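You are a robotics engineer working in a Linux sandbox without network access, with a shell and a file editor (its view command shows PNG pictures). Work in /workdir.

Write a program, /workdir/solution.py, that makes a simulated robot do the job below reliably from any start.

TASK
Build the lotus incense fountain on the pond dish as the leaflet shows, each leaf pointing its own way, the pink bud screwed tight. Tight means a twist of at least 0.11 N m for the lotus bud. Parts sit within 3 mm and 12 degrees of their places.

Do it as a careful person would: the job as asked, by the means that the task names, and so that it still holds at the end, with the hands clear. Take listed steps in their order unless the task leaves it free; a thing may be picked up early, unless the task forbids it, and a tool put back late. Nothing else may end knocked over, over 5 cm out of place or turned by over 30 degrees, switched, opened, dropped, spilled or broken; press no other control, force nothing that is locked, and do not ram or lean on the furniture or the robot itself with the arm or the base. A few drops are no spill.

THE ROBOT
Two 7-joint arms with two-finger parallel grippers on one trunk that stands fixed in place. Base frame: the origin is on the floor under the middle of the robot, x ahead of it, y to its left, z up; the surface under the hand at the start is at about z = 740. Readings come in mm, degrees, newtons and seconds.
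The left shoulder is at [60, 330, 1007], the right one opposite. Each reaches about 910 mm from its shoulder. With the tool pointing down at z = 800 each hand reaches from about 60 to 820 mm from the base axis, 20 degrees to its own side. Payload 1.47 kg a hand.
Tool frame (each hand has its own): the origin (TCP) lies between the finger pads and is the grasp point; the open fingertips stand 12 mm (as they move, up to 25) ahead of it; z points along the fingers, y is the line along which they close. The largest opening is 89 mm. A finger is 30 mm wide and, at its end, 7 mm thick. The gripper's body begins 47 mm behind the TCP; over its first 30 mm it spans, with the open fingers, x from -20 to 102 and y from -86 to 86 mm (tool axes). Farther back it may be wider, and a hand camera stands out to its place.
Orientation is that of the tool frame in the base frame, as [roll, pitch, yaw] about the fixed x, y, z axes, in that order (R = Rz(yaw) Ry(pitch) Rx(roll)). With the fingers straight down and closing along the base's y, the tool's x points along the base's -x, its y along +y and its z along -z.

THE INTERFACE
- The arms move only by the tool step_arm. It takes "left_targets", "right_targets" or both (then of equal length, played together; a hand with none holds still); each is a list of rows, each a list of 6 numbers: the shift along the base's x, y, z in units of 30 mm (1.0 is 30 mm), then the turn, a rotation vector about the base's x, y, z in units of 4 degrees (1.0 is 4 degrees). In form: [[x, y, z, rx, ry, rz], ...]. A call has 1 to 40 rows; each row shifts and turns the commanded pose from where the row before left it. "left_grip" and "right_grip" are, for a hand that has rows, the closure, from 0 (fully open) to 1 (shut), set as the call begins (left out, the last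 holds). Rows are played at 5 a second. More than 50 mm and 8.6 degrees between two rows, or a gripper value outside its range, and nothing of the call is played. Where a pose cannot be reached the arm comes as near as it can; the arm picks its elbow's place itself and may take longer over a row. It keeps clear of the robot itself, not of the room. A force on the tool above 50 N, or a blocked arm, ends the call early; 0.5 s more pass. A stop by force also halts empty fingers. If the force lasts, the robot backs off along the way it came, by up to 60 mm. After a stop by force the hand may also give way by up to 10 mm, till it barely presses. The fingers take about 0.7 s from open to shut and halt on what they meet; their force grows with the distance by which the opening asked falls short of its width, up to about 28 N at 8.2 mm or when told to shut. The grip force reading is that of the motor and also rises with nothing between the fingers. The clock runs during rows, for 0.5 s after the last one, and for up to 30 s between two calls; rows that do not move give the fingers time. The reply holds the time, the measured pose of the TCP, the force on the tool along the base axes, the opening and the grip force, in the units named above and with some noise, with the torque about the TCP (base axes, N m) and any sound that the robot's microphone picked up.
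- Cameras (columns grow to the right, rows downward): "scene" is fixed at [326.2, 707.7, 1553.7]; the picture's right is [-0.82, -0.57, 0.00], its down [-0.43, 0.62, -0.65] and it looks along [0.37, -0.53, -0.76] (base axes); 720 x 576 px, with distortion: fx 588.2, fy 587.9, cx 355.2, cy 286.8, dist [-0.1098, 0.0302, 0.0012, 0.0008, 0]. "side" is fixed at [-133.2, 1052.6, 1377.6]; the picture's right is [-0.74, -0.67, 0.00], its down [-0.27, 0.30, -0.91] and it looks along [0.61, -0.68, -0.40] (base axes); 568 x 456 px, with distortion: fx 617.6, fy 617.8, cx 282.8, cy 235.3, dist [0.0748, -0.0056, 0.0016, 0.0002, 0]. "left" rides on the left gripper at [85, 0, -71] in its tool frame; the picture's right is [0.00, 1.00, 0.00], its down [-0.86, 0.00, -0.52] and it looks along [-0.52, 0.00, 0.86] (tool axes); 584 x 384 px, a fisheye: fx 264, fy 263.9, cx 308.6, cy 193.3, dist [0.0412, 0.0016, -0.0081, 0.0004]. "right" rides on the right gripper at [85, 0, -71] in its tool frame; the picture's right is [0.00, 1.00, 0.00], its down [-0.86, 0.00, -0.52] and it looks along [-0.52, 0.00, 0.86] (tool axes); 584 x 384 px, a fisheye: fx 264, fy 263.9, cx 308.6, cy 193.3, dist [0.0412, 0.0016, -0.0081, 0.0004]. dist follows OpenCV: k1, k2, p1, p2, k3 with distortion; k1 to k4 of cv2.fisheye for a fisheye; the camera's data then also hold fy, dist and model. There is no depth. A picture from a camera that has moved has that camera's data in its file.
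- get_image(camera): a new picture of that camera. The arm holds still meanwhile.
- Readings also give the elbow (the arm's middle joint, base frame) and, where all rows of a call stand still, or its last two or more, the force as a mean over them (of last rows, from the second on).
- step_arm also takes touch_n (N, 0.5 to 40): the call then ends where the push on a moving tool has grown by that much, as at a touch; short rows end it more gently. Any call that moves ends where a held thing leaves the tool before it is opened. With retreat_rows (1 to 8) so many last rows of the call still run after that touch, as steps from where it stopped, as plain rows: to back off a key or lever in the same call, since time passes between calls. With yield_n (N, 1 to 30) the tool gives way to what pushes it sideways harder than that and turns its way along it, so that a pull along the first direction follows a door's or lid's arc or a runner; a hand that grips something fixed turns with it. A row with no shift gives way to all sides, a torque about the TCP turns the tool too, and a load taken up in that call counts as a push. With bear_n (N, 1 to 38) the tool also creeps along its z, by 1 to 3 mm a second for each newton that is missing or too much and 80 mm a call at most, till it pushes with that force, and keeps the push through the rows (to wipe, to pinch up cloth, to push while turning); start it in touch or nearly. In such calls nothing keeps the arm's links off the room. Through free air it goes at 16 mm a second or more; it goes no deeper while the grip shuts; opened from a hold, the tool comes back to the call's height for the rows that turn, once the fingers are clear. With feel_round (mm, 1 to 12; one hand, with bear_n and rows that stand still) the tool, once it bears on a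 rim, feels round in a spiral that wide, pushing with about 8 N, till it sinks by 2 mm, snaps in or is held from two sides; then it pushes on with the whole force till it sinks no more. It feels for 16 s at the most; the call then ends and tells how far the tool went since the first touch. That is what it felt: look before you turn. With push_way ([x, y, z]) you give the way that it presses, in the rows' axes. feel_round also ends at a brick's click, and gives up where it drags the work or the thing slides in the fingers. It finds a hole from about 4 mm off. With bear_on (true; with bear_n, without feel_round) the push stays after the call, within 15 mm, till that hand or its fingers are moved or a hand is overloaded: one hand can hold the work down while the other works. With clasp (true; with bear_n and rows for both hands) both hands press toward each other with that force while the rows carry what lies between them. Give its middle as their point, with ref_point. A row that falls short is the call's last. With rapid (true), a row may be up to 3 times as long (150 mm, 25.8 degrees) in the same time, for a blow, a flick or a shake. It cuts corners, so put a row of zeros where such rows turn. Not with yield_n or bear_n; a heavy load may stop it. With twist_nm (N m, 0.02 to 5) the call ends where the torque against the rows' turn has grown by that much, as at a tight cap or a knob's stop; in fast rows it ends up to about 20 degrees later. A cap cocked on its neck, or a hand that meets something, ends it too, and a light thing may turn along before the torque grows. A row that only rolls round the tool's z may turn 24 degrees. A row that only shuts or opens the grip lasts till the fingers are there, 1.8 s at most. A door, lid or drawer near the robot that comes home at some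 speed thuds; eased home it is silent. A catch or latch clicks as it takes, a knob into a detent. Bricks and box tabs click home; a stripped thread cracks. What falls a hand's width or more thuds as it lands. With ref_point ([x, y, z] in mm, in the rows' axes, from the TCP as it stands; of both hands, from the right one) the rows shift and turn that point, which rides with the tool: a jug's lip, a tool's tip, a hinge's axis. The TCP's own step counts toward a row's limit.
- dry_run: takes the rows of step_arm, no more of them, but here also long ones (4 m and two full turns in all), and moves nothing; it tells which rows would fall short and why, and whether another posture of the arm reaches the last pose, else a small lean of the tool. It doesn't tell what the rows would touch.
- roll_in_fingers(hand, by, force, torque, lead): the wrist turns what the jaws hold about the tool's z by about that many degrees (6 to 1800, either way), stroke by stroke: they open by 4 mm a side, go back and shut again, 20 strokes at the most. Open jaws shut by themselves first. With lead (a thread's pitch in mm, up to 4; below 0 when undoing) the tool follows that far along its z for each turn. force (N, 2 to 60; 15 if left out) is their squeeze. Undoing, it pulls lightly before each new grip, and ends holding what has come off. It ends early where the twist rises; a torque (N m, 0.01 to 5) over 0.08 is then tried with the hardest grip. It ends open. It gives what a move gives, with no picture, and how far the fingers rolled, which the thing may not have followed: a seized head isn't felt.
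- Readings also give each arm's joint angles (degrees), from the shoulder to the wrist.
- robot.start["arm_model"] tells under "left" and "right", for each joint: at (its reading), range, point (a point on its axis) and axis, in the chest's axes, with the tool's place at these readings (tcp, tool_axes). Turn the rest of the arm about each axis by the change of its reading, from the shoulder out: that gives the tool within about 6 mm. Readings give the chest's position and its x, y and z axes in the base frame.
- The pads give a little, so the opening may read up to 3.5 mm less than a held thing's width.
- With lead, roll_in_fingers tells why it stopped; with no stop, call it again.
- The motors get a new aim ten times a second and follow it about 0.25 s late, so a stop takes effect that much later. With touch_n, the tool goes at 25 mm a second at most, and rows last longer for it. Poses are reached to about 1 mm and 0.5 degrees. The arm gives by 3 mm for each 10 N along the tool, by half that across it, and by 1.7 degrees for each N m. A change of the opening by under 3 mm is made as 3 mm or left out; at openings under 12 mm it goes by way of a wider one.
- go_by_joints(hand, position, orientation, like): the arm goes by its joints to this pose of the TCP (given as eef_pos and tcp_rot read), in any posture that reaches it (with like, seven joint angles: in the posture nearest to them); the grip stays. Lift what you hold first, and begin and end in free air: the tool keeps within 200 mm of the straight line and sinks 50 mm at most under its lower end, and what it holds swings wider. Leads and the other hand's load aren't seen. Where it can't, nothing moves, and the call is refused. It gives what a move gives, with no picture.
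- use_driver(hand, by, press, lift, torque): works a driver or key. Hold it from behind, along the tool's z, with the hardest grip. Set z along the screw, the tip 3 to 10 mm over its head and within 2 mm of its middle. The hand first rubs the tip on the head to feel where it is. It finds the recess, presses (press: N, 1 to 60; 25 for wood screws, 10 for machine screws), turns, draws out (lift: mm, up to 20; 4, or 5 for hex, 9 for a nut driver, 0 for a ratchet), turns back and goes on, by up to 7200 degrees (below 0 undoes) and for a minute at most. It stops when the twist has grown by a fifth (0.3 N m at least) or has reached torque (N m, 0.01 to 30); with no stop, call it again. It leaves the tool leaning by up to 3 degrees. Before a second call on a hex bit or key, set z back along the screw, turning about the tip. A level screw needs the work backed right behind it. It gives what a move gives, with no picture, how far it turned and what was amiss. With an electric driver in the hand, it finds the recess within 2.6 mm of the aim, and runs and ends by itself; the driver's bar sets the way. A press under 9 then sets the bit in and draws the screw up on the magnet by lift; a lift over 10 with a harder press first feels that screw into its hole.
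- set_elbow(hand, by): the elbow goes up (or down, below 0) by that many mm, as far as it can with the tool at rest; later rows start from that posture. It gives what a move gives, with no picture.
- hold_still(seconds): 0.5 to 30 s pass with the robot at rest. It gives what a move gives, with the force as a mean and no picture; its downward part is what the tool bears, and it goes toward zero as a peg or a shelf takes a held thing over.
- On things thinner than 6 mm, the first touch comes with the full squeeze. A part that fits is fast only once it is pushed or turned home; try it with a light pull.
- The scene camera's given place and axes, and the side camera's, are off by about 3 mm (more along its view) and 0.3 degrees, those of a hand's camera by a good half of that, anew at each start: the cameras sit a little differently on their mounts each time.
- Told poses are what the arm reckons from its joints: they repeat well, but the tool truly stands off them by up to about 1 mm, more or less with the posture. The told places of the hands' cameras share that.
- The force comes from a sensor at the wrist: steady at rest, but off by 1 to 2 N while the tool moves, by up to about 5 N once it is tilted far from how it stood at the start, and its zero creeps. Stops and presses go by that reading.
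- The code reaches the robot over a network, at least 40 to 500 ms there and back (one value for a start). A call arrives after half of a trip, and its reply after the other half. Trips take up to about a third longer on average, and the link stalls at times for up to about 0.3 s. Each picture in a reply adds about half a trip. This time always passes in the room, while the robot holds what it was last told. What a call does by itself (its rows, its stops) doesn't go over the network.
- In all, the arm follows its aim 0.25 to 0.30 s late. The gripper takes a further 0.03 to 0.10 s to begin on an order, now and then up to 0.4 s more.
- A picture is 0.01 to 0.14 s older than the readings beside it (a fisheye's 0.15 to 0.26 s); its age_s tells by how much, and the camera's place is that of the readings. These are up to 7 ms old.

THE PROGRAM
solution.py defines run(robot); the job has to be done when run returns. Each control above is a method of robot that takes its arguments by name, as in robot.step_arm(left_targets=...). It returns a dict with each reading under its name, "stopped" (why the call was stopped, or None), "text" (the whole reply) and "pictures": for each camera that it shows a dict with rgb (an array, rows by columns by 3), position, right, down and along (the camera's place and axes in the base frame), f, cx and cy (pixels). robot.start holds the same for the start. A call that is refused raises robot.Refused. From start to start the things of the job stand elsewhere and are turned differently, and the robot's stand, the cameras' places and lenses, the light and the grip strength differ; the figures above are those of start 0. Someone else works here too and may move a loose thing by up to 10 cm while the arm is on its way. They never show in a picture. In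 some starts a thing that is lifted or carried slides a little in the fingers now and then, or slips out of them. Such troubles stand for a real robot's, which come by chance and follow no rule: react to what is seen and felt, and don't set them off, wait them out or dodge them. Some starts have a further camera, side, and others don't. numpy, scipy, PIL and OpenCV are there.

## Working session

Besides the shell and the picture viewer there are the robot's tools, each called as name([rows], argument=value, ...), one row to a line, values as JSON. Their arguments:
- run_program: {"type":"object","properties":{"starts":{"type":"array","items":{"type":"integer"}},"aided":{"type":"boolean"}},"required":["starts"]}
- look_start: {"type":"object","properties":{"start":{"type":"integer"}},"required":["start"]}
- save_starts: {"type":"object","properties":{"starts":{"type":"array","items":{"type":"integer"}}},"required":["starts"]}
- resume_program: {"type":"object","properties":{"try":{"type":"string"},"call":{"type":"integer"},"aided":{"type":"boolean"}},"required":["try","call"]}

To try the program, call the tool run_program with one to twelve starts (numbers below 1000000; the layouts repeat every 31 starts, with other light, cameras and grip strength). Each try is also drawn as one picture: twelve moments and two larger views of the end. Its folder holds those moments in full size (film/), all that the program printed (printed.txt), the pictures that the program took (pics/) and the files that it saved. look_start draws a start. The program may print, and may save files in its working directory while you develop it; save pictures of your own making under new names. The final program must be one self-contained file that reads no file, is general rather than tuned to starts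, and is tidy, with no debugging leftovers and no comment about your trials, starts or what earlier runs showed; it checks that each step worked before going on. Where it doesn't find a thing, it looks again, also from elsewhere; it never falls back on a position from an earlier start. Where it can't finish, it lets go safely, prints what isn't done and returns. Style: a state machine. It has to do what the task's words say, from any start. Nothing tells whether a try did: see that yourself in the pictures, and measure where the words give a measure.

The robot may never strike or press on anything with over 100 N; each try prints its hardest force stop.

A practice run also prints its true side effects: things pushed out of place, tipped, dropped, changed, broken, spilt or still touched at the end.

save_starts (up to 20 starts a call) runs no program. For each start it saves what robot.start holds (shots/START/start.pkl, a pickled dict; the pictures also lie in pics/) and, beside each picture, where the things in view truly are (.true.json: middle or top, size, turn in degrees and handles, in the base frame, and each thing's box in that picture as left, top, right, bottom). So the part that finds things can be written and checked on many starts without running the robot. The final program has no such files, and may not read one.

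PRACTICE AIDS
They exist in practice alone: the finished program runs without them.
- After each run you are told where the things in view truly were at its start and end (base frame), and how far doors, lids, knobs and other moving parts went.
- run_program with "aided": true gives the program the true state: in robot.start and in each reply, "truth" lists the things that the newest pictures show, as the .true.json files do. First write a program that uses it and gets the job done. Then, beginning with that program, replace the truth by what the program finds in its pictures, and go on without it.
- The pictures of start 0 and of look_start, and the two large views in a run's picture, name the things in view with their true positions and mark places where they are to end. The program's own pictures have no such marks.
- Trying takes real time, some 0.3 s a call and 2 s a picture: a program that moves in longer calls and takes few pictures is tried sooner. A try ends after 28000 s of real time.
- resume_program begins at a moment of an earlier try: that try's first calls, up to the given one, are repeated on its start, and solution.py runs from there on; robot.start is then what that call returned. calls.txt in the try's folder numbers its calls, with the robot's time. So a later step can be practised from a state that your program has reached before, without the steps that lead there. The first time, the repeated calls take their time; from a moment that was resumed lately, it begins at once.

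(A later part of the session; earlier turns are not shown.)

```bash
cd /workdir; cat > /tmp/a.py <<'E'
import json,glob,pickle,numpy as np
for s in range(31):
    T={}
    for f in glob.glob(f'shots/{s}/pics/*.true.json'):
        for t in json.load(open(f))['things']: T[t['name']]=t
    st=pickle.load(open(f'shots/{s}/start.pkl','rb'))
    print('---',s,list(st['pictures']),st['left_eef_pos'],st['right_eef_pos'],st['chest position'], st['pictures']['scene']['position'])
    for n in sorted(T):
        t=T[n];print('  ',n,t['centre'],t['size'],t['yaw'],t['tilt'],t['foot_top_z'],{k:v for k,v in t.items() if k not in('name','centre','size','yaw','tilt','foot_top_z','box')})
print({k:v for k,v in st.items() if k!='pictures'})
print({k:v for k,v in st['pictures']['left'].items() if k!='rgb'})
E
python3 /tmp/a.py; python3 -c "import cv2,scipy,sys;print(cv2.__version__,scipy.__version__,sys.version)"; pip list 2>/dev/null
```

```text
--- 0 ['scene', 'right', 'left', 'side'] [412.8, 209.9, 1089.6] [453.2, -93.4, 1019.8] [-0.0, -0.2, 1006.9] [ 326.2  707.7 1553.7]
   black bead [560.0, 371.0, 748.0] [25.0, 24.0, 17.0] -82.0 0 [740.0, 757.0] {}
   blue bead [530.0, 40.0, 748.0] [25.0, 24.0, 17.0] -171.0 0 [740.0, 757.0] {}
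   green lotus leaf [625.0, 250.0, 753.0] [108.0, 96.0, 27.0] -91.0 0 [740.0, 767.0] {}
   lotus bud [530.0, 448.0, 754.0] [29.0, 29.0, 38.0] 1.0 89 [740.0, 769.0] {}
   pond dish [660.0, 70.0, 828.0] [183.0, 183.0, 177.0] -90.0 0 [740.0, 917.0] {}
   pond frog [656.0, -139.0, 762.0] [34.0, 34.0, 44.0] -107.0 0 [740.0, 784.0] {}
   red bead [570.0, -193.0, 748.0] [25.0, 24.0, 17.0] 84.0 0 [740.0, 757.0] {}
   white lotus leaf [793.0, 433.0, 753.0] [74.0, 66.0, 27.0] -120.0 0 [740.0, 767.0] {}
   yellow lotus leaf [498.0, -87.0, 753.0] [90.0, 80.0, 27.0] 162.0 0 [740.0, 767.0] {}
--- 1 ['scene', 'right', 'left', 'side'] [414.2, 206.3, 1040.6] [411.5, -211.8, 1091.1] [0.0, 0.0, 1006.9] [ 208.9 1015.9 1586.3]
   black bead [720.0, 342.0, 748.0] [25.0, 24.0, 17.0] -125.0 0 [740.0, 757.0] {}
   blue bead [728.0, -201.0, 748.0] [25.0, 24.0, 17.0] 40.0 0 [740.0, 757.0] {}
   green lotus leaf [505.0, 148.0, 753.0] [108.0, 96.0, 27.0] -96.0 0 [740.0, 767.0] {}
   lotus bud [800.0, 269.0, 754.0] [29.0, 29.0, 38.0] 94.0 89 [740.0, 769.0] {}
   pond dish [610.0, -30.0, 828.0] [183.0, 183.0, 177.0] -90.0 0 [740.0, 917.0] {}
   pond frog [446.0, -192.0, 762.0] [34.0, 34.0, 44.0] -81.0 0 [740.0, 784.0] {}
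   red bead [699.0, -350.0, 748.0] [25.0, 24.0, 17.0] -130.0 0 [740.0, 757.0] {}
   white lotus leaf [654.0, 221.0, 753.0] [74.0, 66.0, 27.0] 159.0 0 [740.0, 767.0] {}
   yellow lotus leaf [601.0, -239.0, 753.0] [90.0, 80.0, 27.0] 64.0 0 [740.0, 767.0] {}
--- 2 ['scene', 'right', 'left', 'side'] [427.8, 176.9, 1078.5] [414.3, -205.9, 1065.5] [-0.1, 0.1, 1007.0] [ 871.9 -337.3 1634.8]
   black bead [749.0, 184.0, 748.0] [25.0, 24.0, 17.0] 149.0 0 [740.0, 757.0] {}
   blue bead [736.0, -109.0, 748.0] [25.0, 24.0, 17.0] -126.0 0 [740.0, 757.0] {}
   green lotus leaf [619.0, 195.0, 753.0] [108.0, 96.0, 27.0] -171.0 0 [740.0, 767.0] {}
   lotus bud [627.0, 394.0, 754.0] [29.0, 29.0, 38.0] 32.0 89 [740.0, 769.0] {}
   pond dish [660.0, 20.0, 828.0] [183.0, 183.0, 177.0] -90.0 0 [740.0, 917.0] {}
   pond frog [485.0, -148.0, 762.0] [34.0, 34.0, 44.0] -102.0 0 [740.0, 784.0] {}
   red bead [541.0, -334.0, 748.0] [25.0, 24.0, 17.0] 47.0 0 [740.0, 757.0] {}
   white lotus leaf [509.0, -46.0, 753.0] [74.0, 66.0, 27.0] -6.0 0 [740.0, 767.0] {}
   yellow lotus leaf [699.0, -202.0, 753.0] [90.0, 80.0, 27.0] 150.0 0 [740.0, 767.0] {}
--- 3 ['scene', 'right', 'left', 'side'] [388.3, 52.0, 1091.5] [455.7, -371.1, 1019.2] [-0.0, 0.2, 1007.0] [ 855.2  502.2 1598. ]
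   black bead [637.0, 30.0, 748.0] [25.0, 24.0, 17.0] -90.0 0 [740.0, 757.0] {}
   blue bead [530.0, -4.0, 748.0] [25.0, 24.0, 17.0] 23.0 0 [740.0, 757.0] {}
   green lotus leaf [430.0, 13.0, 753.0] [108.0, 96.0, 27.0] 62.0 0 [740.0, 767.0] {}
   lotus bud [550.0, 66.0, 754.0] [29.0, 29.0, 38.0] -141.0 89 [740.0, 769.0] {}
   pond dish [610.0, -130.0, 828.0] [183.0, 183.0, 177.0] -90.0 0 [740.0, 917.0] {}
   pond frog [588.0, -309.0, 762.0] [34.0, 34.0, 44.0] -35.0 0 [740.0, 784.0] {}
   red bead [404.0, -216.0, 748.0] [25.0, 24.0, 17.0] -67.0 0 [740.0, 757.0] {}
   white lotus leaf [589.0, 282.0, 753.0] [74.0, 66.0, 27.0] 81.0 0 [740.0, 767.0] {}
   yellow lotus leaf [694.0, -424.0, 753.0] [90.0, 80.0, 27.0] -136.0 0 [740.0, 767.0] {}
--- 4 ['scene', 'right', 'left', 'side'] [379.1, 264.8, 1091.7] [447.6, -115.7, 993.6] [-0.1, -0.0, 1007.0] [ 525.2  612.8 1615.4]
   black bead [664.0, 206.0, 748.0] [25.0, 24.0, 17.0] 106.0 0 [740.0, 757.0] {}
   blue bead [477.0, 5.0, 748.0] [25.0, 24.0, 17.0] 59.0 0 [740.0, 757.0] {}
   green lotus leaf [605.0, 348.0, 753.0] [108.0, 96.0, 27.0] 85.0 0 [740.0, 767.0] {}
   lotus bud [389.0, 339.0, 754.0] [29.0, 29.0, 38.0] 43.0 89 [740.0, 769.0] {}
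   pond dish [610.0, 20.0, 828.0] [183.0, 183.0, 177.0] -90.0 0 [740.0, 917.0] {}
   pond frog [636.0, -175.0, 762.0] [34.0, 34.0, 44.0] -67.0 0 [740.0, 784.0] {}
   red bead [490.0, -124.0, 748.0] [25.0, 24.0, 17.0] 162.0 0 [740.0, 757.0] {}
   white lotus leaf [560.0, 211.0, 753.0] [74.0, 66.0, 27.0] -140.0 0 [740.0, 767.0] {}
   yellow lotus leaf [379.0, -24.0, 753.0] [90.0, 80.0, 27.0] 117.0 0 [740.0, 767.0] {}
--- 5 ['scene', 'right', 'left', 'side'] [399.0, 234.3, 1042.7] [425.7, -181.2, 1049.6] [0.0, 0.0, 1007.1] [ 323.5 1038.6 1735. ]
   black bead [668.0, 200.0, 748.0] [25.0, 24.0, 17.0] -25.0 0 [740.0, 757.0] {}
   blue bead [810.0, -302.0, 748.0] [25.0, 24.0, 17.0] 91.0 0 [740.0, 757.0] {}
   green lotus leaf [493.0, 65.0, 753.0] [108.0, 96.0, 27.0] -90.0 0 [740.0, 767.0] {}
   lotus bud [503.0, 411.0, 754.0] [29.0, 29.0, 38.0] 103.0 89 [740.0, 769.0] {}
   pond frog [715.0, -62.0, 762.0] [34.0, 34.0, 44.0] -30.0 0 [740.0, 784.0] {}
   red bead [648.0, -267.0, 748.0] [25.0, 24.0, 17.0] -107.0 0 [740.0, 757.0] {}
   white lotus leaf [719.0, 385.0, 753.0] [74.0, 66.0, 27.0] 109.0 0 [740.0, 767.0] {}
   yellow lotus leaf [683.0, -169.0, 753.0] [90.0, 80.0, 27.0] 135.0 0 [740.0, 767.0] {}
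--- 6 ['scene', 'right', 'left', 'side'] [422.0, 188.6, 1034.3] [407.3, -219.7, 1091.6] [0.0, 0.0, 1006.9] [ 245.9 1035.9 1624. ]
   black bead [687.0, 363.0, 748.0] [25.0, 24.0, 17.0] 20.0 0 [740.0, 757.0] {}
   blue bead [469.0, -156.0, 748.0] [25.0, 24.0, 17.0] 1.0 0 [740.0, 757.0] {}
   green lotus leaf [401.0, 25.0, 753.0] [108.0, 96.0, 27.0] -93.0 0 [740.0, 767.0] {}
   lotus bud [547.0, 221.0, 754.0] [29.0, 29.0, 38.0] 167.0 89 [740.0, 769.0] {}
   pond dish [610.0, 20.0, 828.0] [183.0, 183.0, 177.0] -90.0 0 [740.0, 917.0] {}
   pond frog [664.0, -195.0, 762.0] [34.0, 34.0, 44.0] 82.0 0 [740.0, 784.0] {}
   red bead [394.0, -224.0, 748.0] [25.0, 24.0, 17.0] 76.0 0 [740.0, 757.0] {}
   white lotus leaf [561.0, 323.0, 753.0] [74.0, 66.0, 27.0] 54.0 0 [740.0, 767.0] {}
   yellow lotus leaf [564.0, -330.0, 753.0] [90.0, 80.0, 27.0] -166.0 0 [740.0, 767.0] {}
--- 7 ['scene', 'right', 'left', 'side'] [431.7, 166.8, 1020.9] [422.9, -189.9, 1016.3] [-0.1, -0.1, 1007.3] [ 733.4 -470.9 1591.4]
   black bead [603.0, 338.0, 748.0] [25.0, 24.0, 17.0] 107.0 0 [740.0, 757.0] {}
   blue bead [365.0, -183.0, 748.0] [25.0, 24.0, 17.0] -47.0 0 [740.0, 757.0] {}
   green lotus leaf [487.0, 266.0, 753.0] [108.0, 96.0, 27.0] -128.0 0 [740.0, 767.0] {}
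   lotus bud [699.0, 243.0, 754.0] [29.0, 29.0, 38.0] 144.0 89 [740.0, 769.0] {}
   pond dish [610.0, 20.0, 828.0] [183.0, 183.0, 177.0] -90.0 0 [740.0, 917.0] {}
   pond frog [592.0, -148.0, 762.0] [34.0, 34.0, 44.0] -127.0 0 [740.0, 784.0] {}
   red bead [495.0, -141.0, 748.0] [25.0, 24.0, 17.0] -144.0 0 [740.0, 757.0] {}
   white lotus leaf [617.0, 224.0, 753.0] [74.0, 66.0, 27.0] 103.0 0 [740.0, 767.0] {}
   yellow lotus leaf [585.0, -281.0, 753.0] [90.0, 80.0, 27.0] -109.0 0 [740.0, 767.0] {}
--- 8 ['scene', 'right', 'left', 'side'] [388.3, 251.4, 1091.5] [431.8, -167.5, 1076.4] [0.1, -0.0, 1006.9] [  80.9  708.5 1497.6]
   black bead [622.0, 421.0, 748.0] [25.0, 24.0, 17.0] 87.0 0 [740.0, 757.0] {}
   blue bead [854.0, -147.0, 748.0] [25.0, 24.0, 17.0] 47.0 0 [740.0, 757.0] {}
   green lotus leaf [620.0, 265.0, 753.0] [108.0, 96.0, 27.0] 130.0 0 [740.0, 767.0] {}
   lotus bud [535.0, 381.0, 754.0] [29.0, 29.0, 38.0] 67.0 89 [740.0, 769.0] {}
   pond dish [610.0, 70.0, 828.0] [183.0, 183.0, 177.0] -90.0 0 [740.0, 917.0] {}
   pond frog [414.0, -177.0, 762.0] [34.0, 34.0, 44.0] 157.0 0 [740.0, 784.0] {}
   red bead [634.0, -151.0, 748.0] [25.0, 24.0, 17.0] -14.0 0 [740.0, 757.0] {}
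   white lotus leaf [443.0, 217.0, 753.0] [74.0, 66.0, 27.0] 82.0 0 [740.0, 767.0] {}
   yellow lotus leaf [451.0, -71.0, 753.0] [90.0, 80.0, 27.0] 101.0 0 [740.0, 767.0] {}
--- 9 ['scene', 'right', 'left', 'side'] [417.7, 199.1, 1041.1] [443.0, -132.0, 1014.6] [0.1, -0.0, 1007.0] [ 220.9  651.2 1485.9]
   black bead [742.0, 114.0, 748.0] [25.0, 24.0, 17.0] -151.0 0 [740.0, 757.0] {}
   blue bead [635.0, -104.0, 748.0] [25.0, 24.0, 17.0] -15.0 0 [740.0, 757.0] {}
   green lotus leaf [363.0, 193.0, 753.0] [108.0, 96.0, 27.0] -70.0 0 [740.0, 767.0] {}
   lotus bud [510.0, 239.0, 754.0] [29.0, 29.0, 38.0] -43.0 89 [740.0, 769.0] {}
   pond dish [610.0, 70.0, 828.0] [183.0, 183.0, 177.0] -90.0 0 [740.0, 917.0] {}
   pond frog [469.0, -39.0, 762.0] [34.0, 34.0, 44.0] -110.0 0 [740.0, 784.0] {}
   red bead [743.0, -39.0, 748.0] [25.0, 24.0, 17.0] -108.0 0 [740.0, 757.0] {}
   white lotus leaf [701.0, 255.0, 753.0] [74.0, 66.0, 27.0] 76.0 0 [740.0, 767.0] {}
   yellow lotus leaf [468.0, -141.0, 753.0] [90.0, 80.0, 27.0] 123.0 0 [740.0, 767.0] {}
--- 10 ['scene', 'right', 'left', 'side'] [383.8, 258.3, 1091.6] [362.2, -148.7, 1089.3] [0.0, 0.0, 1007.0] [ 357.5  774.2 1354.5]
   black bead [746.0, 323.0, 748.0] [25.0, 24.0, 17.0] 64.0 0 [740.0, 757.0] {}
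   blue bead [645.0, -96.0, 748.0] [25.0, 24.0, 17.0] -161.0 0 [740.0, 757.0] {}
   green lotus leaf [527.0, 188.0, 753.0] [108.0, 96.0, 27.0] 158.0 0 [740.0, 767.0] {}
   lotus bud [651.0, 260.0, 754.0] [29.0, 29.0, 38.0] 50.0 89 [740.0, 769.0] {}
   pond frog [763.0, -64.0, 762.0] [34.0, 34.0, 44.0] -25.0 0 [740.0, 784.0] {}
   red bead [556.0, 76.0, 748.0] [25.0, 24.0, 17.0] 124.0 0 [740.0, 757.0] {}
   white lotus leaf [552.0, 337.0, 753.0] [74.0, 66.0, 27.0] -40.0 0 [740.0, 767.0] {}
   yellow lotus leaf [705.0, -192.0, 753.0] [90.0, 80.0, 27.0] -144.0 0 [740.0, 767.0] {}
--- 11 ['scene', 'right', 'left', 'side'] [557.1, 302.1, 1015.9] [431.9, -166.0, 1061.0] [-0.0, -0.0, 1006.9] [ 932.4  555.8 1447.7]
   black bead [487.0, 78.0, 748.0] [25.0, 24.0, 17.0] -65.0 0 [740.0, 757.0] {}
   blue bead [688.0, -153.0, 748.0] [25.0, 24.0, 17.0] -30.0 0 [740.0, 757.0] {}
   blue hoop [645.0, 645.0, 746.0] [160.0, 112.0, 13.0] -90.0 0 [740.0, 753.0] {}
   green lotus leaf [623.0, 255.0, 753.0] [108.0, 96.0, 27.0] 127.0 0 [740.0, 767.0] {}
   lotus bud [480.0, 264.0, 754.0] [29.0, 29.0, 38.0] 9.0 89 [740.0, 769.0] {}
   mould collar [760.0, 540.0, 754.0] [84.0, 84.0, 29.0] -90.0 0 [740.0, 769.0] {}
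   pond dish [710.0, 20.0, 828.0] [183.0, 183.0, 177.0] -90.0 0 [740.0, 917.0] {}
   pond frog [566.0, -173.0, 762.0] [34.0, 34.0, 44.0] 12.0 0 [740.0, 784.0] {}
   red bead [699.0, -219.0, 748.0] [25.0, 24.0, 17.0] -11.0 0 [740.0, 757.0] {}
   white lotus leaf [757.0, 266.0, 753.0] [74.0, 66.0, 27.0] 102.0 0 [740.0, 767.0] {}
   yellow lotus leaf [606.0, -356.0, 753.0] [90.0, 80.0, 27.0] 49.0 0 [740.0, 767.0] {}
--- 12 ['scene', 'right', 'left', 'side'] [439.8, 145.4, 1054.9] [429.8, -172.0, 1045.6] [-0.0, -0.0, 1007.0] [ 178.9  602.9 1477.9]
   black bead [514.0, 79.0, 748.0] [25.0, 24.0, 17.0] -124.0 0 [740.0, 757.0] {}
   blue bead [500.0, -114.0, 748.0] [25.0, 24.0, 17.0] 5.0 0 [740.0, 757.0] {}
   green lotus leaf [434.0, 243.0, 753.0] [108.0, 96.0, 27.0] -173.0 0 [740.0, 767.0] {}
   lotus bud [583.0, 222.0, 754.0] [29.0, 29.0, 38.0] -60.0 89 [740.0, 769.0] {}
   pond dish [660.0, -30.0, 828.0] [183.0, 183.0, 177.0] -90.0 0 [740.0, 917.0] {}
   pond frog [415.0, -149.0, 762.0] [34.0, 34.0, 44.0] 9.0 0 [740.0, 784.0] {}
   red bead [676.0, -166.0, 748.0] [25.0, 24.0, 17.0] -85.0 0 [740.0, 757.0] {}
   white lotus leaf [703.0, 278.0, 753.0] [74.0, 66.0, 27.0] -31.0 0 [740.0, 767.0] {}
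   yellow lotus leaf [424.0, -322.0, 753.0] [90.0, 80.0, 27.0] 53.0 0 [740.0, 767.0] {}
--- 13 ['scene', 'right', 'left', 'side'] [424.3, 324.1, 1044.9] [380.2, -93.1, 1083.6] [-0.0, 0.0, 1006.9] [ 753.3  807.1 1991.7]
   black bead [578.0, 425.0, 748.0] [25.0, 24.0, 17.0] 160.0 0 [740.0, 757.0] {}
   blue bead [502.0, 101.0, 748.0] [25.0, 24.0, 17.0] -163.0 0 [740.0, 757.0] {}
   green lotus leaf [641.0, 338.0, 753.0] [108.0, 96.0, 27.0] 93.0 0 [740.0, 767.0] {}
   lotus bud [895.0, 417.0, 754.0] [29.0, 29.0, 38.0] 111.0 89 [740.0, 769.0] {}
   pond frog [446.0, 68.0, 762.0] [34.0, 34.0, 44.0] 10.0 0 [740.0, 784.0] {}
   red bead [724.0, -113.0, 748.0] [25.0, 24.0, 17.0] -102.0 0 [740.0, 757.0] {}
   white lotus leaf [771.0, 400.0, 753.0] [74.0, 66.0, 27.0] 16.0 0 [740.0, 767.0] {}
   yellow lotus leaf [693.0, -231.0, 753.0] [90.0, 80.0, 27.0] 122.0 0 [740.0, 767.0] {}
--- 14 ['scene', 'right', 'left', 'side'] [442.8, 351.7, 1015.8] [482.4, -83.9, 1043.4] [-0.1, -0.1, 1007.0] [ 432.5  947.1 1386.4]
   black bead [732.0, 389.0, 748.0] [25.0, 24.0, 17.0] 78.0 0 [740.0, 757.0] {}
   blue bead [803.0, -13.0, 748.0] [25.0, 24.0, 17.0] 22.0 0 [740.0, 757.0] {}
   green lotus leaf [738.0, 285.0, 753.0] [108.0, 96.0, 27.0] 0.0 0 [740.0, 767.0] {}
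   lotus bud [596.0, 293.0, 754.0] [29.0, 29.0, 38.0] -67.0 89 [740.0, 769.0] {}
   pond dish [710.0, 120.0, 828.0] [183.0, 183.0, 177.0] -90.0 0 [740.0, 917.0] {}
   pond frog [534.0, 18.0, 762.0] [34.0, 34.0, 44.0] -18.0 0 [740.0, 784.0] {}
   red bead [714.0, -40.0, 748.0] [25.0, 24.0, 17.0] -77.0 0 [740.0, 757.0] {}
   white lotus leaf [680.0, 481.0, 753.0] [74.0, 66.0, 27.0] 28.0 0 [740.0, 767.0] {}
   yellow lotus leaf [608.0, -72.0, 753.0] [90.0, 80.0, 27.0] 81.0 0 [740.0, 767.0] {}
--- 15 ['scene', 'right', 'left', 'side'] [429.9, 170.6, 1018.2] [429.6, -172.4, 1000.5] [-0.1, -0.0, 1007.0] [ 719.5  819.7 1871.4]
   black bead [663.0, 326.0, 748.0] [25.0, 24.0, 17.0] -13.0 0 [740.0, 757.0] {}
   blue bead [559.0, -173.0, 748.0] [25.0, 24.0, 17.0] 150.0 0 [740.0, 757.0] {}
   green lotus leaf [439.0, 86.0, 753.0] [108.0, 96.0, 27.0] -85.0 0 [740.0, 767.0] {}
   lotus bud [735.0, 33.0, 754.0] [29.0, 29.0, 38.0] 99.0 89 [740.0, 769.0] {}
   pond dish [610.0, -30.0, 828.0] [183.0, 183.0, 177.0] -90.0 0 [740.0, 917.0] {}
   pond frog [729.0, -256.0, 762.0] [34.0, 34.0, 44.0] 90.0 0 [740.0, 784.0] {}
   red bead [598.0, -237.0, 748.0] [25.0, 24.0, 17.0] -162.0 0 [740.0, 757.0] {}
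   white lotus leaf [428.0, 362.0, 753.0] [74.0, 66.0, 27.0] -60.0 0 [740.0, 767.0] {}
   yellow lotus leaf [451.0, -307.0, 753.0] [90.0, 80.0, 27.0] -5.0 0 [740.0, 767.0] {}
--- 16 ['scene', 'right', 'left', 'side'] [505.5, 172.2, 983.8] [388.2, -251.1, 1086.6] [0.2, 0.0, 1006.9] [ 713.7  623.3 1507.2]
   black bead [522.0, -120.0, 748.0] [25.0, 24.0, 17.0] 37.0 0 [740.0, 757.0] {}
   blue bead [795.0, -376.0, 748.0] [25.0, 24.0, 17.0] 133.0 0 [740.0, 757.0] {}
   green lotus leaf [628.0, 299.0, 753.0] [108.0, 96.0, 27.0] -161.0 0 [740.0, 767.0] {}
   lotus bud [462.0, 15.0, 754.0] [29.0, 29.0, 38.0] -120.0 89 [740.0, 769.0] {}
   mould collar [710.0, 440.0, 754.0] [84.0, 84.0, 29.0] -90.0 0 [740.0, 769.0] {}
   pond dish [660.0, -80.0, 828.0] [183.0, 183.0, 177.0] -90.0 0 [740.0, 917.0] {}
   pond frog [648.0, -295.0, 762.0] [34.0, 34.0, 44.0] 178.0 0 [740.0, 784.0] {}
   red bead [677.0, -220.0, 748.0] [25.0, 24.0, 17.0] -163.0 0 [740.0, 757.0] {}
   white lotus leaf [689.0, 89.0, 753.0] [74.0, 66.0, 27.0] 8.0 0 [740.0, 767.0] {}
   yellow lotus leaf [627.0, -413.0, 753.0] [90.0, 80.0, 27.0] -175.0 0 [740.0, 767.0] {}
--- 17 ['scene', 'right', 'left', 'side'] [443.1, 134.0, 993.3] [424.2, -324.8, 1055.5] [-0.2, 0.0, 1007.0] [ 337.6  683.4 1428.2]
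< truncated lines 172-183 >
...0, 748.0] [25.0, 24.0, 17.0] 108.0 0 [740.0, 757.0] {}
   green lotus leaf [618.0, 367.0, 753.0] [108.0, 96.0, 27.0] 14.0 0 [740.0, 767.0] {}
   lotus bud [726.0, 321.0, 754.0] [29.0, 29.0, 38.0] 177.0 89 [740.0, 769.0] {}
   pond dish [610.0, 70.0, 828.0] [183.0, 183.0, 177.0] -90.0 0 [740.0, 917.0] {}
   pond frog [604.0, -174.0, 762.0] [34.0, 34.0, 44.0] -39.0 0 [740.0, 784.0] {}
   red bead [684.0, -119.0, 748.0] [25.0, 24.0, 17.0] 149.0 0 [740.0, 757.0] {}
   white lotus leaf [364.0, 171.0, 753.0] [74.0, 66.0, 27.0] 74.0 0 [740.0, 767.0] {}
   yellow lotus leaf [686.0, -281.0, 753.0] [90.0, 80.0, 27.0] -93.0 0 [740.0, 767.0] {}
--- 19 ['scene', 'right', 'left', 'side'] [374.2, 115.7, 1090.6] [448.7, -221.7, 1078.6] [0.1, 0.0, 1007.0] [  80.3  866.3 1682.7]
   black bead [658.0, 373.0, 748.0] [25.0, 24.0, 17.0] 23.0 0 [740.0, 757.0] {}
   blue bead [413.0, -37.0, 748.0] [25.0, 24.0, 17.0] -86.0 0 [740.0, 757.0] {}
   green lotus leaf [543.0, 191.0, 753.0] [108.0, 96.0, 27.0] 179.0 0 [740.0, 767.0] {}
   lotus bud [739.0, 173.0, 754.0] [29.0, 29.0, 38.0] 126.0 89 [740.0, 769.0] {}
   pond frog [692.0, -368.0, 762.0] [34.0, 34.0, 44.0] -171.0 0 [740.0, 784.0] {}
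   red bead [738.0, -277.0, 748.0] [25.0, 24.0, 17.0] 89.0 0 [740.0, 757.0] {}
   white lotus leaf [757.0, 299.0, 753.0] [74.0, 66.0, 27.0] -7.0 0 [740.0, 767.0] {}
   yellow lotus leaf [523.0, -288.0, 753.0] [90.0, 80.0, 27.0] 76.0 0 [740.0, 767.0] {}
--- 20 ['scene', 'right', 'left', 'side'] [437.8, 149.9, 1005.0] [431.5, -263.5, 1088.6] [-0.1, 0.0, 1007.1] [ 839.5 -568.3 1534.6]
   black bead [459.0, -30.0, 748.0] [25.0, 24.0, 17.0] -49.0 0 [740.0, 757.0] {}
   blue bead [740.0, 8.0, 748.0] [25.0, 24.0, 17.0] -71.0 0 [740.0, 757.0] {}
   green lotus leaf [690.0, 205.0, 753.0] [108.0, 96.0, 27.0] 118.0 0 [740.0, 767.0] {}
   lotus bud [618.0, 67.0, 754.0] [29.0, 29.0, 38.0] 50.0 89 [740.0, 769.0] {}
   mould collar [660.0, 440.0, 754.0] [84.0, 84.0, 29.0] -90.0 0 [740.0, 769.0] {}
   pond dish [610.0, -80.0, 828.0] [183.0, 183.0, 177.0] -90.0 0 [740.0, 917.0] {}
   pond frog [399.0, -33.0, 762.0] [34.0, 34.0, 44.0] -144.0 0 [740.0, 784.0] {}
   red bead [394.0, -169.0, 748.0] [25.0, 24.0, 17.0] 131.0 0 [740.0, 757.0] {}
   white lotus leaf [466.0, 135.0, 753.0] [74.0, 66.0, 27.0] 92.0 0 [740.0, 767.0] {}
   yellow lotus leaf [443.0, -367.0, 753.0] [90.0, 80.0, 27.0] 103.0 0 [740.0, 767.0] {}
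--- 21 ['scene', 'right', 'left', 'side'] [353.0, 603.0, 1008.8] [542.9, -226.1, 999.0] [-0.1, 0.0, 1007.0] [ 169.9  839.3 1996.8]
   black bead [828.0, 186.0, 748.0] [25.0, 24.0, 17.0] 78.0 0 [740.0, 757.0] {}
   blue bead [428.0, -57.0, 748.0] [25.0, 24.0, 17.0] 38.0 0 [740.0, 757.0] {}
   blue hoop [595.0, 595.0, 746.0] [160.0, 112.0, 13.0] -90.0 0 [740.0, 753.0] {}
   green lotus leaf [509.0, 200.0, 753.0] [108.0, 96.0, 27.0] -17.0 0 [740.0, 767.0] {}
   leaflet [925.0, -72.0, 873.0] [420.0, 193.0, 265.0] -92.0 0 [740.0, 1005.0] {}
   lotus bud [660.0, 274.0, 754.0] [29.0, 29.0, 38.0] 156.0 89 [740.0, 769.0] {}
   mould foot [640.0, 790.0, 756.0] [150.0, 150.0, 33.0] -90.0 0 [740.0, 773.0] {}
   pond dish [660.0, -30.0, 828.0] [183.0, 183.0, 177.0] -90.0 0 [740.0, 917.0] {}
   pond frog [510.0, -11.0, 762.0] [34.0, 34.0, 44.0] 10.0 0 [740.0, 784.0] {}
   red bead [762.0, -337.0, 748.0] [25.0, 24.0, 17.0] 114.0 0 [740.0, 757.0] {}
   white lotus leaf [672.0, 169.0, 753.0] [74.0, 66.0, 27.0] 174.0 0 [740.0, 767.0] {}
   yellow lotus leaf [666.0, -335.0, 753.0] [90.0, 80.0, 27.0] -44.0 0 [740.0, 767.0] {}
--- 22 ['scene', 'right', 'left', 'side'] [377.1, 105.7, 1075.9] [408.8, -218.4, 1025.7] [-0.1, 0.1, 1007.0] [ -43.9  874.8 1620. ]
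   black bead [653.0, 197.0, 748.0] [25.0, 24.0, 17.0] -55.0 0 [740.0, 757.0] {}
   blue bead [581.0, -263.0, 748.0] [25.0, 24.0, 17.0] 3.0 0 [740.0, 757.0] {}
   green lotus leaf [769.0, 273.0, 753.0] [108.0, 96.0, 27.0] 56.0 0 [740.0, 767.0] {}
   lotus bud [481.0, 13.0, 754.0] [29.0, 29.0, 38.0] -20.0 89 [740.0, 769.0] {}
   pond dish [660.0, -80.0, 828.0] [183.0, 183.0, 177.0] -90.0 0 [740.0, 917.0] {}
   pond frog [731.0, -254.0, 762.0] [34.0, 34.0, 44.0] -98.0 0 [740.0, 784.0] {}
   red bead [513.0, -326.0, 748.0] [25.0, 24.0, 17.0] -15.0 0 [740.0, 757.0] {}
   white lotus leaf [531.0, 174.0, 753.0] [74.0, 66.0, 27.0] -152.0 0 [740.0, 767.0] {}
   yellow lotus leaf [797.0, -373.0, 753.0] [90.0, 80.0, 27.0] -45.0 0 [740.0, 767.0] {}
--- 23 ['scene', 'right', 'left', 'side'] [432.2, 165.6, 1061.0] [436.8, -153.2, 1020.1] [0.0, -0.1, 1007.0] [ 316.7  697.7 1510.5]
   black bead [539.0, 109.0, 748.0] [25.0, 24.0, 17.0] -167.0 0 [740.0, 757.0] {}
   blue bead [482.0, 33.0, 748.0] [25.0, 24.0, 17.0] 98.0 0 [740.0, 757.0] {}
   green lotus leaf [452.0, 220.0, 753.0] [108.0, 96.0, 27.0] -7.0 0 [740.0, 767.0] {}
   lotus bud [593.0, 397.0, 754.0] [29.0, 29.0, 38.0] 129.0 89 [740.0, 769.0] {}
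   pond dish [610.0, -30.0, 828.0] [183.0, 183.0, 177.0] -90.0 0 [740.0, 917.0] {}
   pond frog [626.0, -283.0, 762.0] [34.0, 34.0, 44.0] -126.0 0 [740.0, 784.0] {}
   red bead [613.0, -202.0, 748.0] [25.0, 24.0, 17.0] -154.0 0 [740.0, 757.0] {}
   white lotus leaf [672.0, 210.0, 753.0] [74.0, 66.0, 27.0] -3.0 0 [740.0, 767.0] {}
   yellow lotus leaf [503.0, -208.0, 753.0] [90.0, 80.0, 27.0] -137.0 0 [740.0, 767.0] {}
--- 24 ['scene', 'right', 'left', 'side'] [427.6, 319.6, 1063.9] [443.0, -135.3, 1009.5] [-0.0, 0.0, 1007.1] [ 867.9 -158.4 1613.2]
   black bead [691.0, 411.0, 748.0] [25.0, 24.0, 17.0] 19.0 0 [740.0, 757.0] {}
   blue bead [731.0, 226.0, 748.0] [25.0, 24.0, 17.0] -16.0 0 [740.0, 757.0] {}
   green lotus leaf [578.0, 308.0, 753.0] [108.0, 96.0, 27.0] 90.0 0 [740.0, 767.0] {}
   lotus bud [560.0, 514.0, 754.0] [29.0, 29.0, 38.0] 59.0 89 [740.0, 769.0] {}
   pond dish [610.0, 120.0, 828.0] [183.0, 183.0, 177.0] -90.0 0 [740.0, 917.0] {}
   pond frog [724.0, -39.0, 762.0] [34.0, 34.0, 44.0] -101.0 0 [740.0, 784.0] {}
   red bead [572.0, -159.0, 748.0] [25.0, 24.0, 17.0] 125.0 0 [740.0, 757.0] {}
   white lotus leaf [704.0, 331.0, 753.0] [74.0, 66.0, 27.0] -180.0 0 [740.0, 767.0] {}
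   yellow lotus leaf [446.0, -74.0, 753.0] [90.0, 80.0, 27.0] 71.0 0 [740.0, 767.0] {}
--- 25 ['scene', 'right', 'left', 'side'] [471.1, 394.0, 1058.6] [386.4, -70.2, 1053.6] [0.1, 0.0, 1007.0] [ 746.8 -335.9 1574.2]
   black bead [632.0, 452.0, 748.0] [25.0, 24.0, 17.0] -89.0 0 [740.0, 757.0] {}
   blue bead [703.0, -110.0, 748.0] [25.0, 24.0, 17.0] 143.0 0 [740.0, 757.0] {}
   blue hoop [545.0, 695.0, 746.0] [160.0, 112.0, 13.0] -90.0 0 [740.0, 753.0] {}
   green lotus leaf [484.0, 285.0, 753.0] [108.0, 96.0, 27.0] -53.0 0 [740.0, 767.0] {}
   lotus bud [601.0, 372.0, 754.0] [29.0, 29.0, 38.0] 4.0 89 [740.0, 769.0] {}
   mould collar [660.0, 590.0, 754.0] [84.0, 84.0, 29.0] -90.0 0 [740.0, 769.0] {}
   pond dish [610.0, 70.0, 828.0] [183.0, 183.0, 177.0] -90.0 0 [740.0, 917.0] {}
   pond frog [613.0, -97.0, 762.0] [34.0, 34.0, 44.0] -69.0 0 [740.0, 784.0] {}
   red bead [573.0, -151.0, 748.0] [25.0, 24.0, 17.0] -97.0 0 [740.0, 757.0] {}
   white lotus leaf [669.0, 289.0, 753.0] [74.0, 66.0, 27.0] 146.0 0 [740.0, 767.0] {}
   yellow lotus leaf [428.0, 41.0, 753.0] [90.0, 80.0, 27.0] -169.0 0 [740.0, 767.0] {}
--- 26 ['scene', 'right', 'left', 'side'] [437.4, 152.2, 1042.9] [400.6, -232.1, 1082.5] [0.0, 0.1, 1007.1] [ 391.3  742.3 1454.7]
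   black bead [550.0, 402.0, 748.0] [25.0, 24.0, 17.0] -75.0 0 [740.0, 757.0] {}
   blue bead [634.0, -268.0, 748.0] [25.0, 24.0, 17.0] -62.0 0 [740.0, 757.0] {}
   green lotus leaf [553.0, 40.0, 753.0] [108.0, 96.0, 27.0] 16.0 0 [740.0, 767.0] {}
   lotus bud [775.0, 273.0, 754.0] [29.0, 29.0, 38.0] 74.0 89 [740.0, 769.0] {}
   pond frog [752.0, -273.0, 762.0] [34.0, 34.0, 44.0] 34.0 0 [740.0, 784.0] {}
   red bead [718.0, -196.0, 748.0] [25.0, 24.0, 17.0] 79.0 0 [740.0, 757.0] {}
   white lotus leaf [690.0, 224.0, 753.0] [74.0, 66.0, 27.0] -173.0 0 [740.0, 767.0] {}
   yellow lotus leaf [523.0, -144.0, 753.0] [90.0, 80.0, 27.0] -172.0 0 [740.0, 767.0] {}
--- 27 ['scene', 'right', 'left', 'side'] [417.0, 261.3, 1090.7] [438.1, -149.7, 1050.5] [-0.0, 0.0, 1006.8] [ 380.7  693.6 1568.7]
   black bead [492.0, 101.0, 748.0] [25.0, 24.0, 17.0] 180.0 0 [740.0, 757.0] {}
   blue bead [787.0, 217.0, 748.0] [25.0, 24.0, 17.0] -50.0 0 [740.0, 757.0] {}
   green lotus leaf [555.0, 292.0, 753.0] [108.0, 96.0, 27.0] 24.0 0 [740.0, 767.0] {}
   lotus bud [696.0, 444.0, 754.0] [29.0, 29.0, 38.0] 77.0 89 [740.0, 769.0] {}
   pond frog [731.0, -124.0, 762.0] [34.0, 34.0, 44.0] 140.0 0 [740.0, 784.0] {}
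   red bead [628.0, -55.0, 748.0] [25.0, 24.0, 17.0] -174.0 0 [740.0, 757.0] {}
   white lotus leaf [751.0, 335.0, 753.0] [74.0, 66.0, 27.0] -131.0 0 [740.0, 767.0] {}
   yellow lotus leaf [737.0, -280.0, 753.0] [90.0, 80.0, 27.0] 173.0 0 [740.0, 767.0] {}
--- 28 ['scene', 'right', 'left', 'side'] [436.0, 153.9, 1064.7] [419.0, -197.4, 1029.3] [-0.1, -0.0, 1006.8] [ 835.3  483.3 1601.1]
   black bead [624.0, 246.0, 748.0] [25.0, 24.0, 17.0] -25.0 0 [740.0, 757.0] {}
   blue bead [570.0, -253.0, 748.0] [25.0, 24.0, 17.0] -14.0 0 [740.0, 757.0] {}
   green lotus leaf [486.0, 117.0, 753.0] [108.0, 96.0, 27.0] 46.0 0 [740.0, 767.0] {}
   lotus bud [647.0, 329.0, 754.0] [29.0, 29.0, 38.0] -136.0 89 [740.0, 769.0] {}
   pond dish [610.0, -80.0, 828.0] [183.0, 183.0, 177.0] -90.0 0 [740.0, 917.0] {}
   pond frog [679.0, -284.0, 762.0] [34.0, 34.0, 44.0] -12.0 0 [740.0, 784.0] {}
   red bead [469.0, -75.0, 748.0] [25.0, 24.0, 17.0] 169.0 0 [740.0, 757.0] {}
   white lotus leaf [700.0, 198.0, 753.0] [74.0, 66.0, 27.0] -85.0 0 [740.0, 767.0] {}
   yellow lotus leaf [448.0, -268.0, 753.0] [90.0, 80.0, 27.0] 41.0 0 [740.0, 767.0] {}
--- 29 ['scene', 'right', 'left', 'side'] [482.0, 230.9, 988.3] [434.5, -158.8, 1023.9] [0.0, -0.1, 1007.1] [ 821.9  931.8 1708.4]
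   black bead [791.0, 299.0, 748.0] [25.0, 24.0, 17.0] 123.0 0 [740.0, 757.0] {}
   blue bead [712.0, -165.0, 748.0] [25.0, 24.0, 17.0] -122.0 0 [740.0, 757.0] {}
   blue hoop [545.0, 595.0, 746.0] [160.0, 112.0, 13.0] -90.0 0 [740.0, 753.0] {}
   green lotus leaf [538.0, 207.0, 754.0] [108.0, 96.0, 27.0] 79.0 0 [740.0, 767.0] {}
   lotus bud [324.0, 67.0, 754.0] [29.0, 29.0, 38.0] 69.0 89 [740.0, 769.0] {}
   mould collar [660.0, 490.0, 754.0] [84.0, 84.0, 29.0] -90.0 0 [740.0, 769.0] {}
   pond dish [610.0, -30.0, 828.0] [183.0, 183.0, 177.0] -90.0 0 [740.0, 917.0] {}
   pond frog [387.0, 61.0, 762.0] [34.0, 34.0, 44.0] -35.0 0 [740.0, 784.0] {}
   red bead [647.0, -264.0, 748.0] [25.0, 24.0, 17.0] 130.0 0 [740.0, 757.0] {}
   white lotus leaf [705.0, 134.0, 753.0] [74.0, 66.0, 27.0] -120.0 0 [740.0, 767.0] {}
   yellow lotus leaf [473.0, -307.0, 753.0] [90.0, 80.0, 27.0] 62.0 0 [740.0, 767.0] {}
--- 30 ['scene', 'right', 'left', 'side'] [410.0, 215.4, 1039.7] [436.3, -156.0, 1032.8] [0.1, -0.1, 1006.8] [ 432.   733.5 1457.2]
   black bead [605.0, 298.0, 748.0] [25.0, 24.0, 17.0] -137.0 0 [740.0, 757.0] {}
   blue bead [447.0, 151.0, 748.0] [25.0, 24.0, 17.0] 94.0 0 [740.0, 757.0] {}
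   green lotus leaf [461.0, 286.0, 753.0] [108.0, 96.0, 27.0] -38.0 0 [740.0, 767.0] {}
   lotus bud [616.0, 379.0, 754.0] [29.0, 29.0, 38.0] -171.0 89 [740.0, 769.0] {}
   pond dish [610.0, 70.0, 828.0] [183.0, 183.0, 177.0] -90.0 0 [740.0, 917.0] {}
   pond frog [584.0, -65.0, 762.0] [34.0, 34.0, 44.0] 110.0 0 [740.0, 784.0] {}
   red bead [714.0, -59.0, 748.0] [25.0, 24.0, 17.0] -42.0 0 [740.0, 757.0] {}
   white lotus leaf [706.0, 282.0, 753.0] [74.0, 66.0, 27.0] -176.0 0 [740.0, 767.0] {}
   yellow lotus leaf [600.0, -201.0, 753.0] [90.0, 80.0, 27.0] -150.0 0 [740.0, 767.0] {}
{'stopped': None, 'text': 'time: 0.0\nleft_eef_pos: [410.0, 215.4, 1039.7]\nleft_tcp_rot: [-180.0, 0.0, -179.9]\nleft_force: [0.0, 0.0, 0.0]\nleft_ft_torque: [0.0, 0.0, 0.0]\nleft_finger_gap: 88.8\nleft_grip_force: 0.0\nleft_joint angles: [58.5, -26.5, -32.9, 125.9, -14.4, 77.2, -148.3]\nleft_elbow: [36.0, 423.0, 1289.1]\nright_eef_pos: [436.3, -156.0, 1032.8]\nright_tcp_rot: [180.0, 0.1, -180.0]\nright_force: [0.0, 0.0, 0.0]\nright_ft_torque: [0.0, 0.0, 0.0]\nright_finger_gap: 88.8\nright_grip_force: 0.0\nright_joint angles: [83.0, -21.0, -50.1, 118.8, -16.5, 75.5, -140.9]\nright_elbow: [91.0, -408.0, 1292.8]\nchest position: [0.1, -0.1, 1006.8]\nchest axes: [[1.0, 0.0004, 0.0], [-0.0004, 1.0, 0.0], [0.0, 0.0, 1.0]]', 'time': 0.0, 'left_eef_pos': [410.0, 215.4, 1039.7], 'left_tcp_rot': [-180.0, 0.0, -179.9], 'left_force': [0.0, 0.0, 0.0], 'left_ft_torque': [0.0, 0.0, 0.0], 'left_finger_gap': 88.8, 'left_grip_force': 0.0, 'left_joint angles': [58.5, -26.5, -32.9, 125.9, -14.4, 77.2, -148.3], 'left_elbow': [36.0, 423.0, 1289.1], 'right_eef_pos': [436.3, -156.0, 1032.8], 'right_tcp_rot': [180.0, 0.1, -180.0], 'right_force': [0.0, 0.0, 0.0], 'right_ft_torque': [0.0, 0.0, 0.0], 'right_finger_gap':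 88.8, 'right_grip_force': 0.0, 'right_joint angles': [83.0, -21.0, -50.1, 118.8, -16.5, 75.5, -140.9], 'right_elbow': [91.0, -408.0, 1292.8], 'chest position': [0.1, -0.1, 1006.8], 'chest axes': [[1.0, 0.0004, 0.0], [-0.0004, 1.0, 0.0], [0.0, 0.0, 1.0]], 'arm_model': {'left': {'at': [58.49, -26.51, -32.9, 125.87, -14.39, 77.24, -148.29], 'range': [[-175.0, 175.0], [-116.0, 118.0], [-175.0, 175.0], [-3.0, 181.0], [-175.0, 175.0], [-95.0, 178.0], [-175.0, 175.0]], 'point': [[60.0, 330.0, 0.0], [60.0, 330.0, 0.0], [-8.4, 441.5, 262.2], [36.6, 422.8, 281.9], [345.1, 255.1, 279.5], [345.1, 255.1, 279.5], [409.8, 215.2, 182.5]], 'axis': [[0.0, 0.0, -1.0], [0.8526, 0.5226, 0.0], [0.2333, -0.3806, -0.8948], [0.4618, 0.8532, -0.2425], [-0.8302, 0.512, 0.2206], [0.5249, 0.8511, -0.0002], [-0.0002, 0.0003, 1.0]], 'slides': [False, False, False, False, False, False, False], 'tcp': [409.8, 215.1, 32.8], 'tool_axes': [[-1.0, -0.0009, -0.0002], [-0.0009, 1.0, -0.0003], [0.0002, -0.0003, -1.0]]}, 'right': {'at': [82.98, -20.96, -50.07, 118.8, -16.48, 75.52, -140.87], 'range': [[-175.0, 175.0], [-116.0, 118.0], [-175.0, 175.0], [-3.0, 181.0], [-175.0, 175.0], [-95.0, 178.0], [-175.0, 175.0]], 'point': [[60.0, -330.0, 0.0], [60.0, -330.0, 0.0], [47.2, -434.0, 273.6], [91.0, -407.7, 285.7], [376.8, -204.1, 272.5], [376.8, -204.1, 272.5], [435.9, -156.2, 175.6]], 'axis': [[0.0, 0.0, 1.0], [-0.9925, 0.1222, 0.0], [-0.0437, -0.3551, 0.9338], [-0.5496, 0.7891, 0.2743], [0.7522, 0.6103, -0.2486], [-0.6302, 0.7765, -0.0005], [0.0015, 0.0005, -1.0]], 'slides': [False, False, False, False, False, False, False], 'tcp': [436.2, -156.1, 25.8], 'tool_axes': [[-1.0, 0.0012, -0.0015], [0.0012, 1.0, 0.0005], [0.0015, 0.0005, -1.0]]}}}
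{'position': array([ 324.2,  214.9, 1110.5]), 'right': array([-9.e-04,  1.e+00,  5.e-04]), 'down': array([8.556e-01, 6.000e-04, 5.176e-01]), 'along': array([ 0.5176,  0.001 , -0.8556]), 'f': 264.0, 'cx': 308.6, 'cy': 193.3, 'fy': 263.9, 'dist': array([ 0.0412,  0.0016, -0.0081,  0.0004]), 'model': 'fisheye', 'age_s': 0.207}
4.12.0 1.16.1 3.13.15 (main, Aug  5 2026, 12:25:43) [GCC 15.3.0]
```

```bash
cd /workdir; mkdir -p tmp; cat > /tmp/a.py <<'E'
import cv2,numpy as np
ims=[cv2.resize(cv2.imread(f'shots/{s}/pics/000_scene.png'),(600,480)) for s in (1,2,5,10,13,21)]
cv2.imwrite('tmp/m.png',np.vstack([np.hstack(ims[:3]),np.hstack(ims[3:])]))
import pickle
for s in range(31):
    st=pickle.load(open(f'shots/{s}/start.pkl','rb'))
    print(s,[(k,v['rgb'].shape[:2],v['f']) for k,v in st['pictures'].items()])
E
python3 /tmp/a.py | head -8
```

```text
0 [('scene', (576, 720), 588.2), ('right', (384, 584), 264.0), ('left', (384, 584), 264.0), ('side', (456, 568), 617.6)]
1 [('scene', (576, 720), 699.5), ('right', (384, 584), 264.0), ('left', (384, 584), 264.0), ('side', (456, 568), 617.6)]
2 [('scene', (576, 720), 542.7), ('right', (384, 584), 264.0), ('left', (384, 584), 264.0), ('side', (456, 568), 543.9)]
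3 [('scene', (576, 720), 585.2), ('right', (384, 584), 264.0), ('left', (384, 584), 264.0), ('side', (456, 568), 617.6)]
4 [('scene', (576, 720), 567.7), ('right', (384, 584), 264.0), ('left', (384, 584), 264.0), ('side', (456, 568), 605.3)]
5 [('scene', (576, 720), 699.5), ('right', (384, 584), 264.0), ('left', (384, 584), 264.0), ('side', (456, 568), 617.6)]
6 [('scene', (576, 720), 699.5), ('right', (384, 584), 264.0), ('left', (384, 584), 264.0), ('side', (456, 568), 617.6)]
7 [('scene', (576, 720), 494.6), ('right', (384, 584), 264.0), ('left', (384, 584), 264.0), ('side', (456, 568), 585.5)]
```

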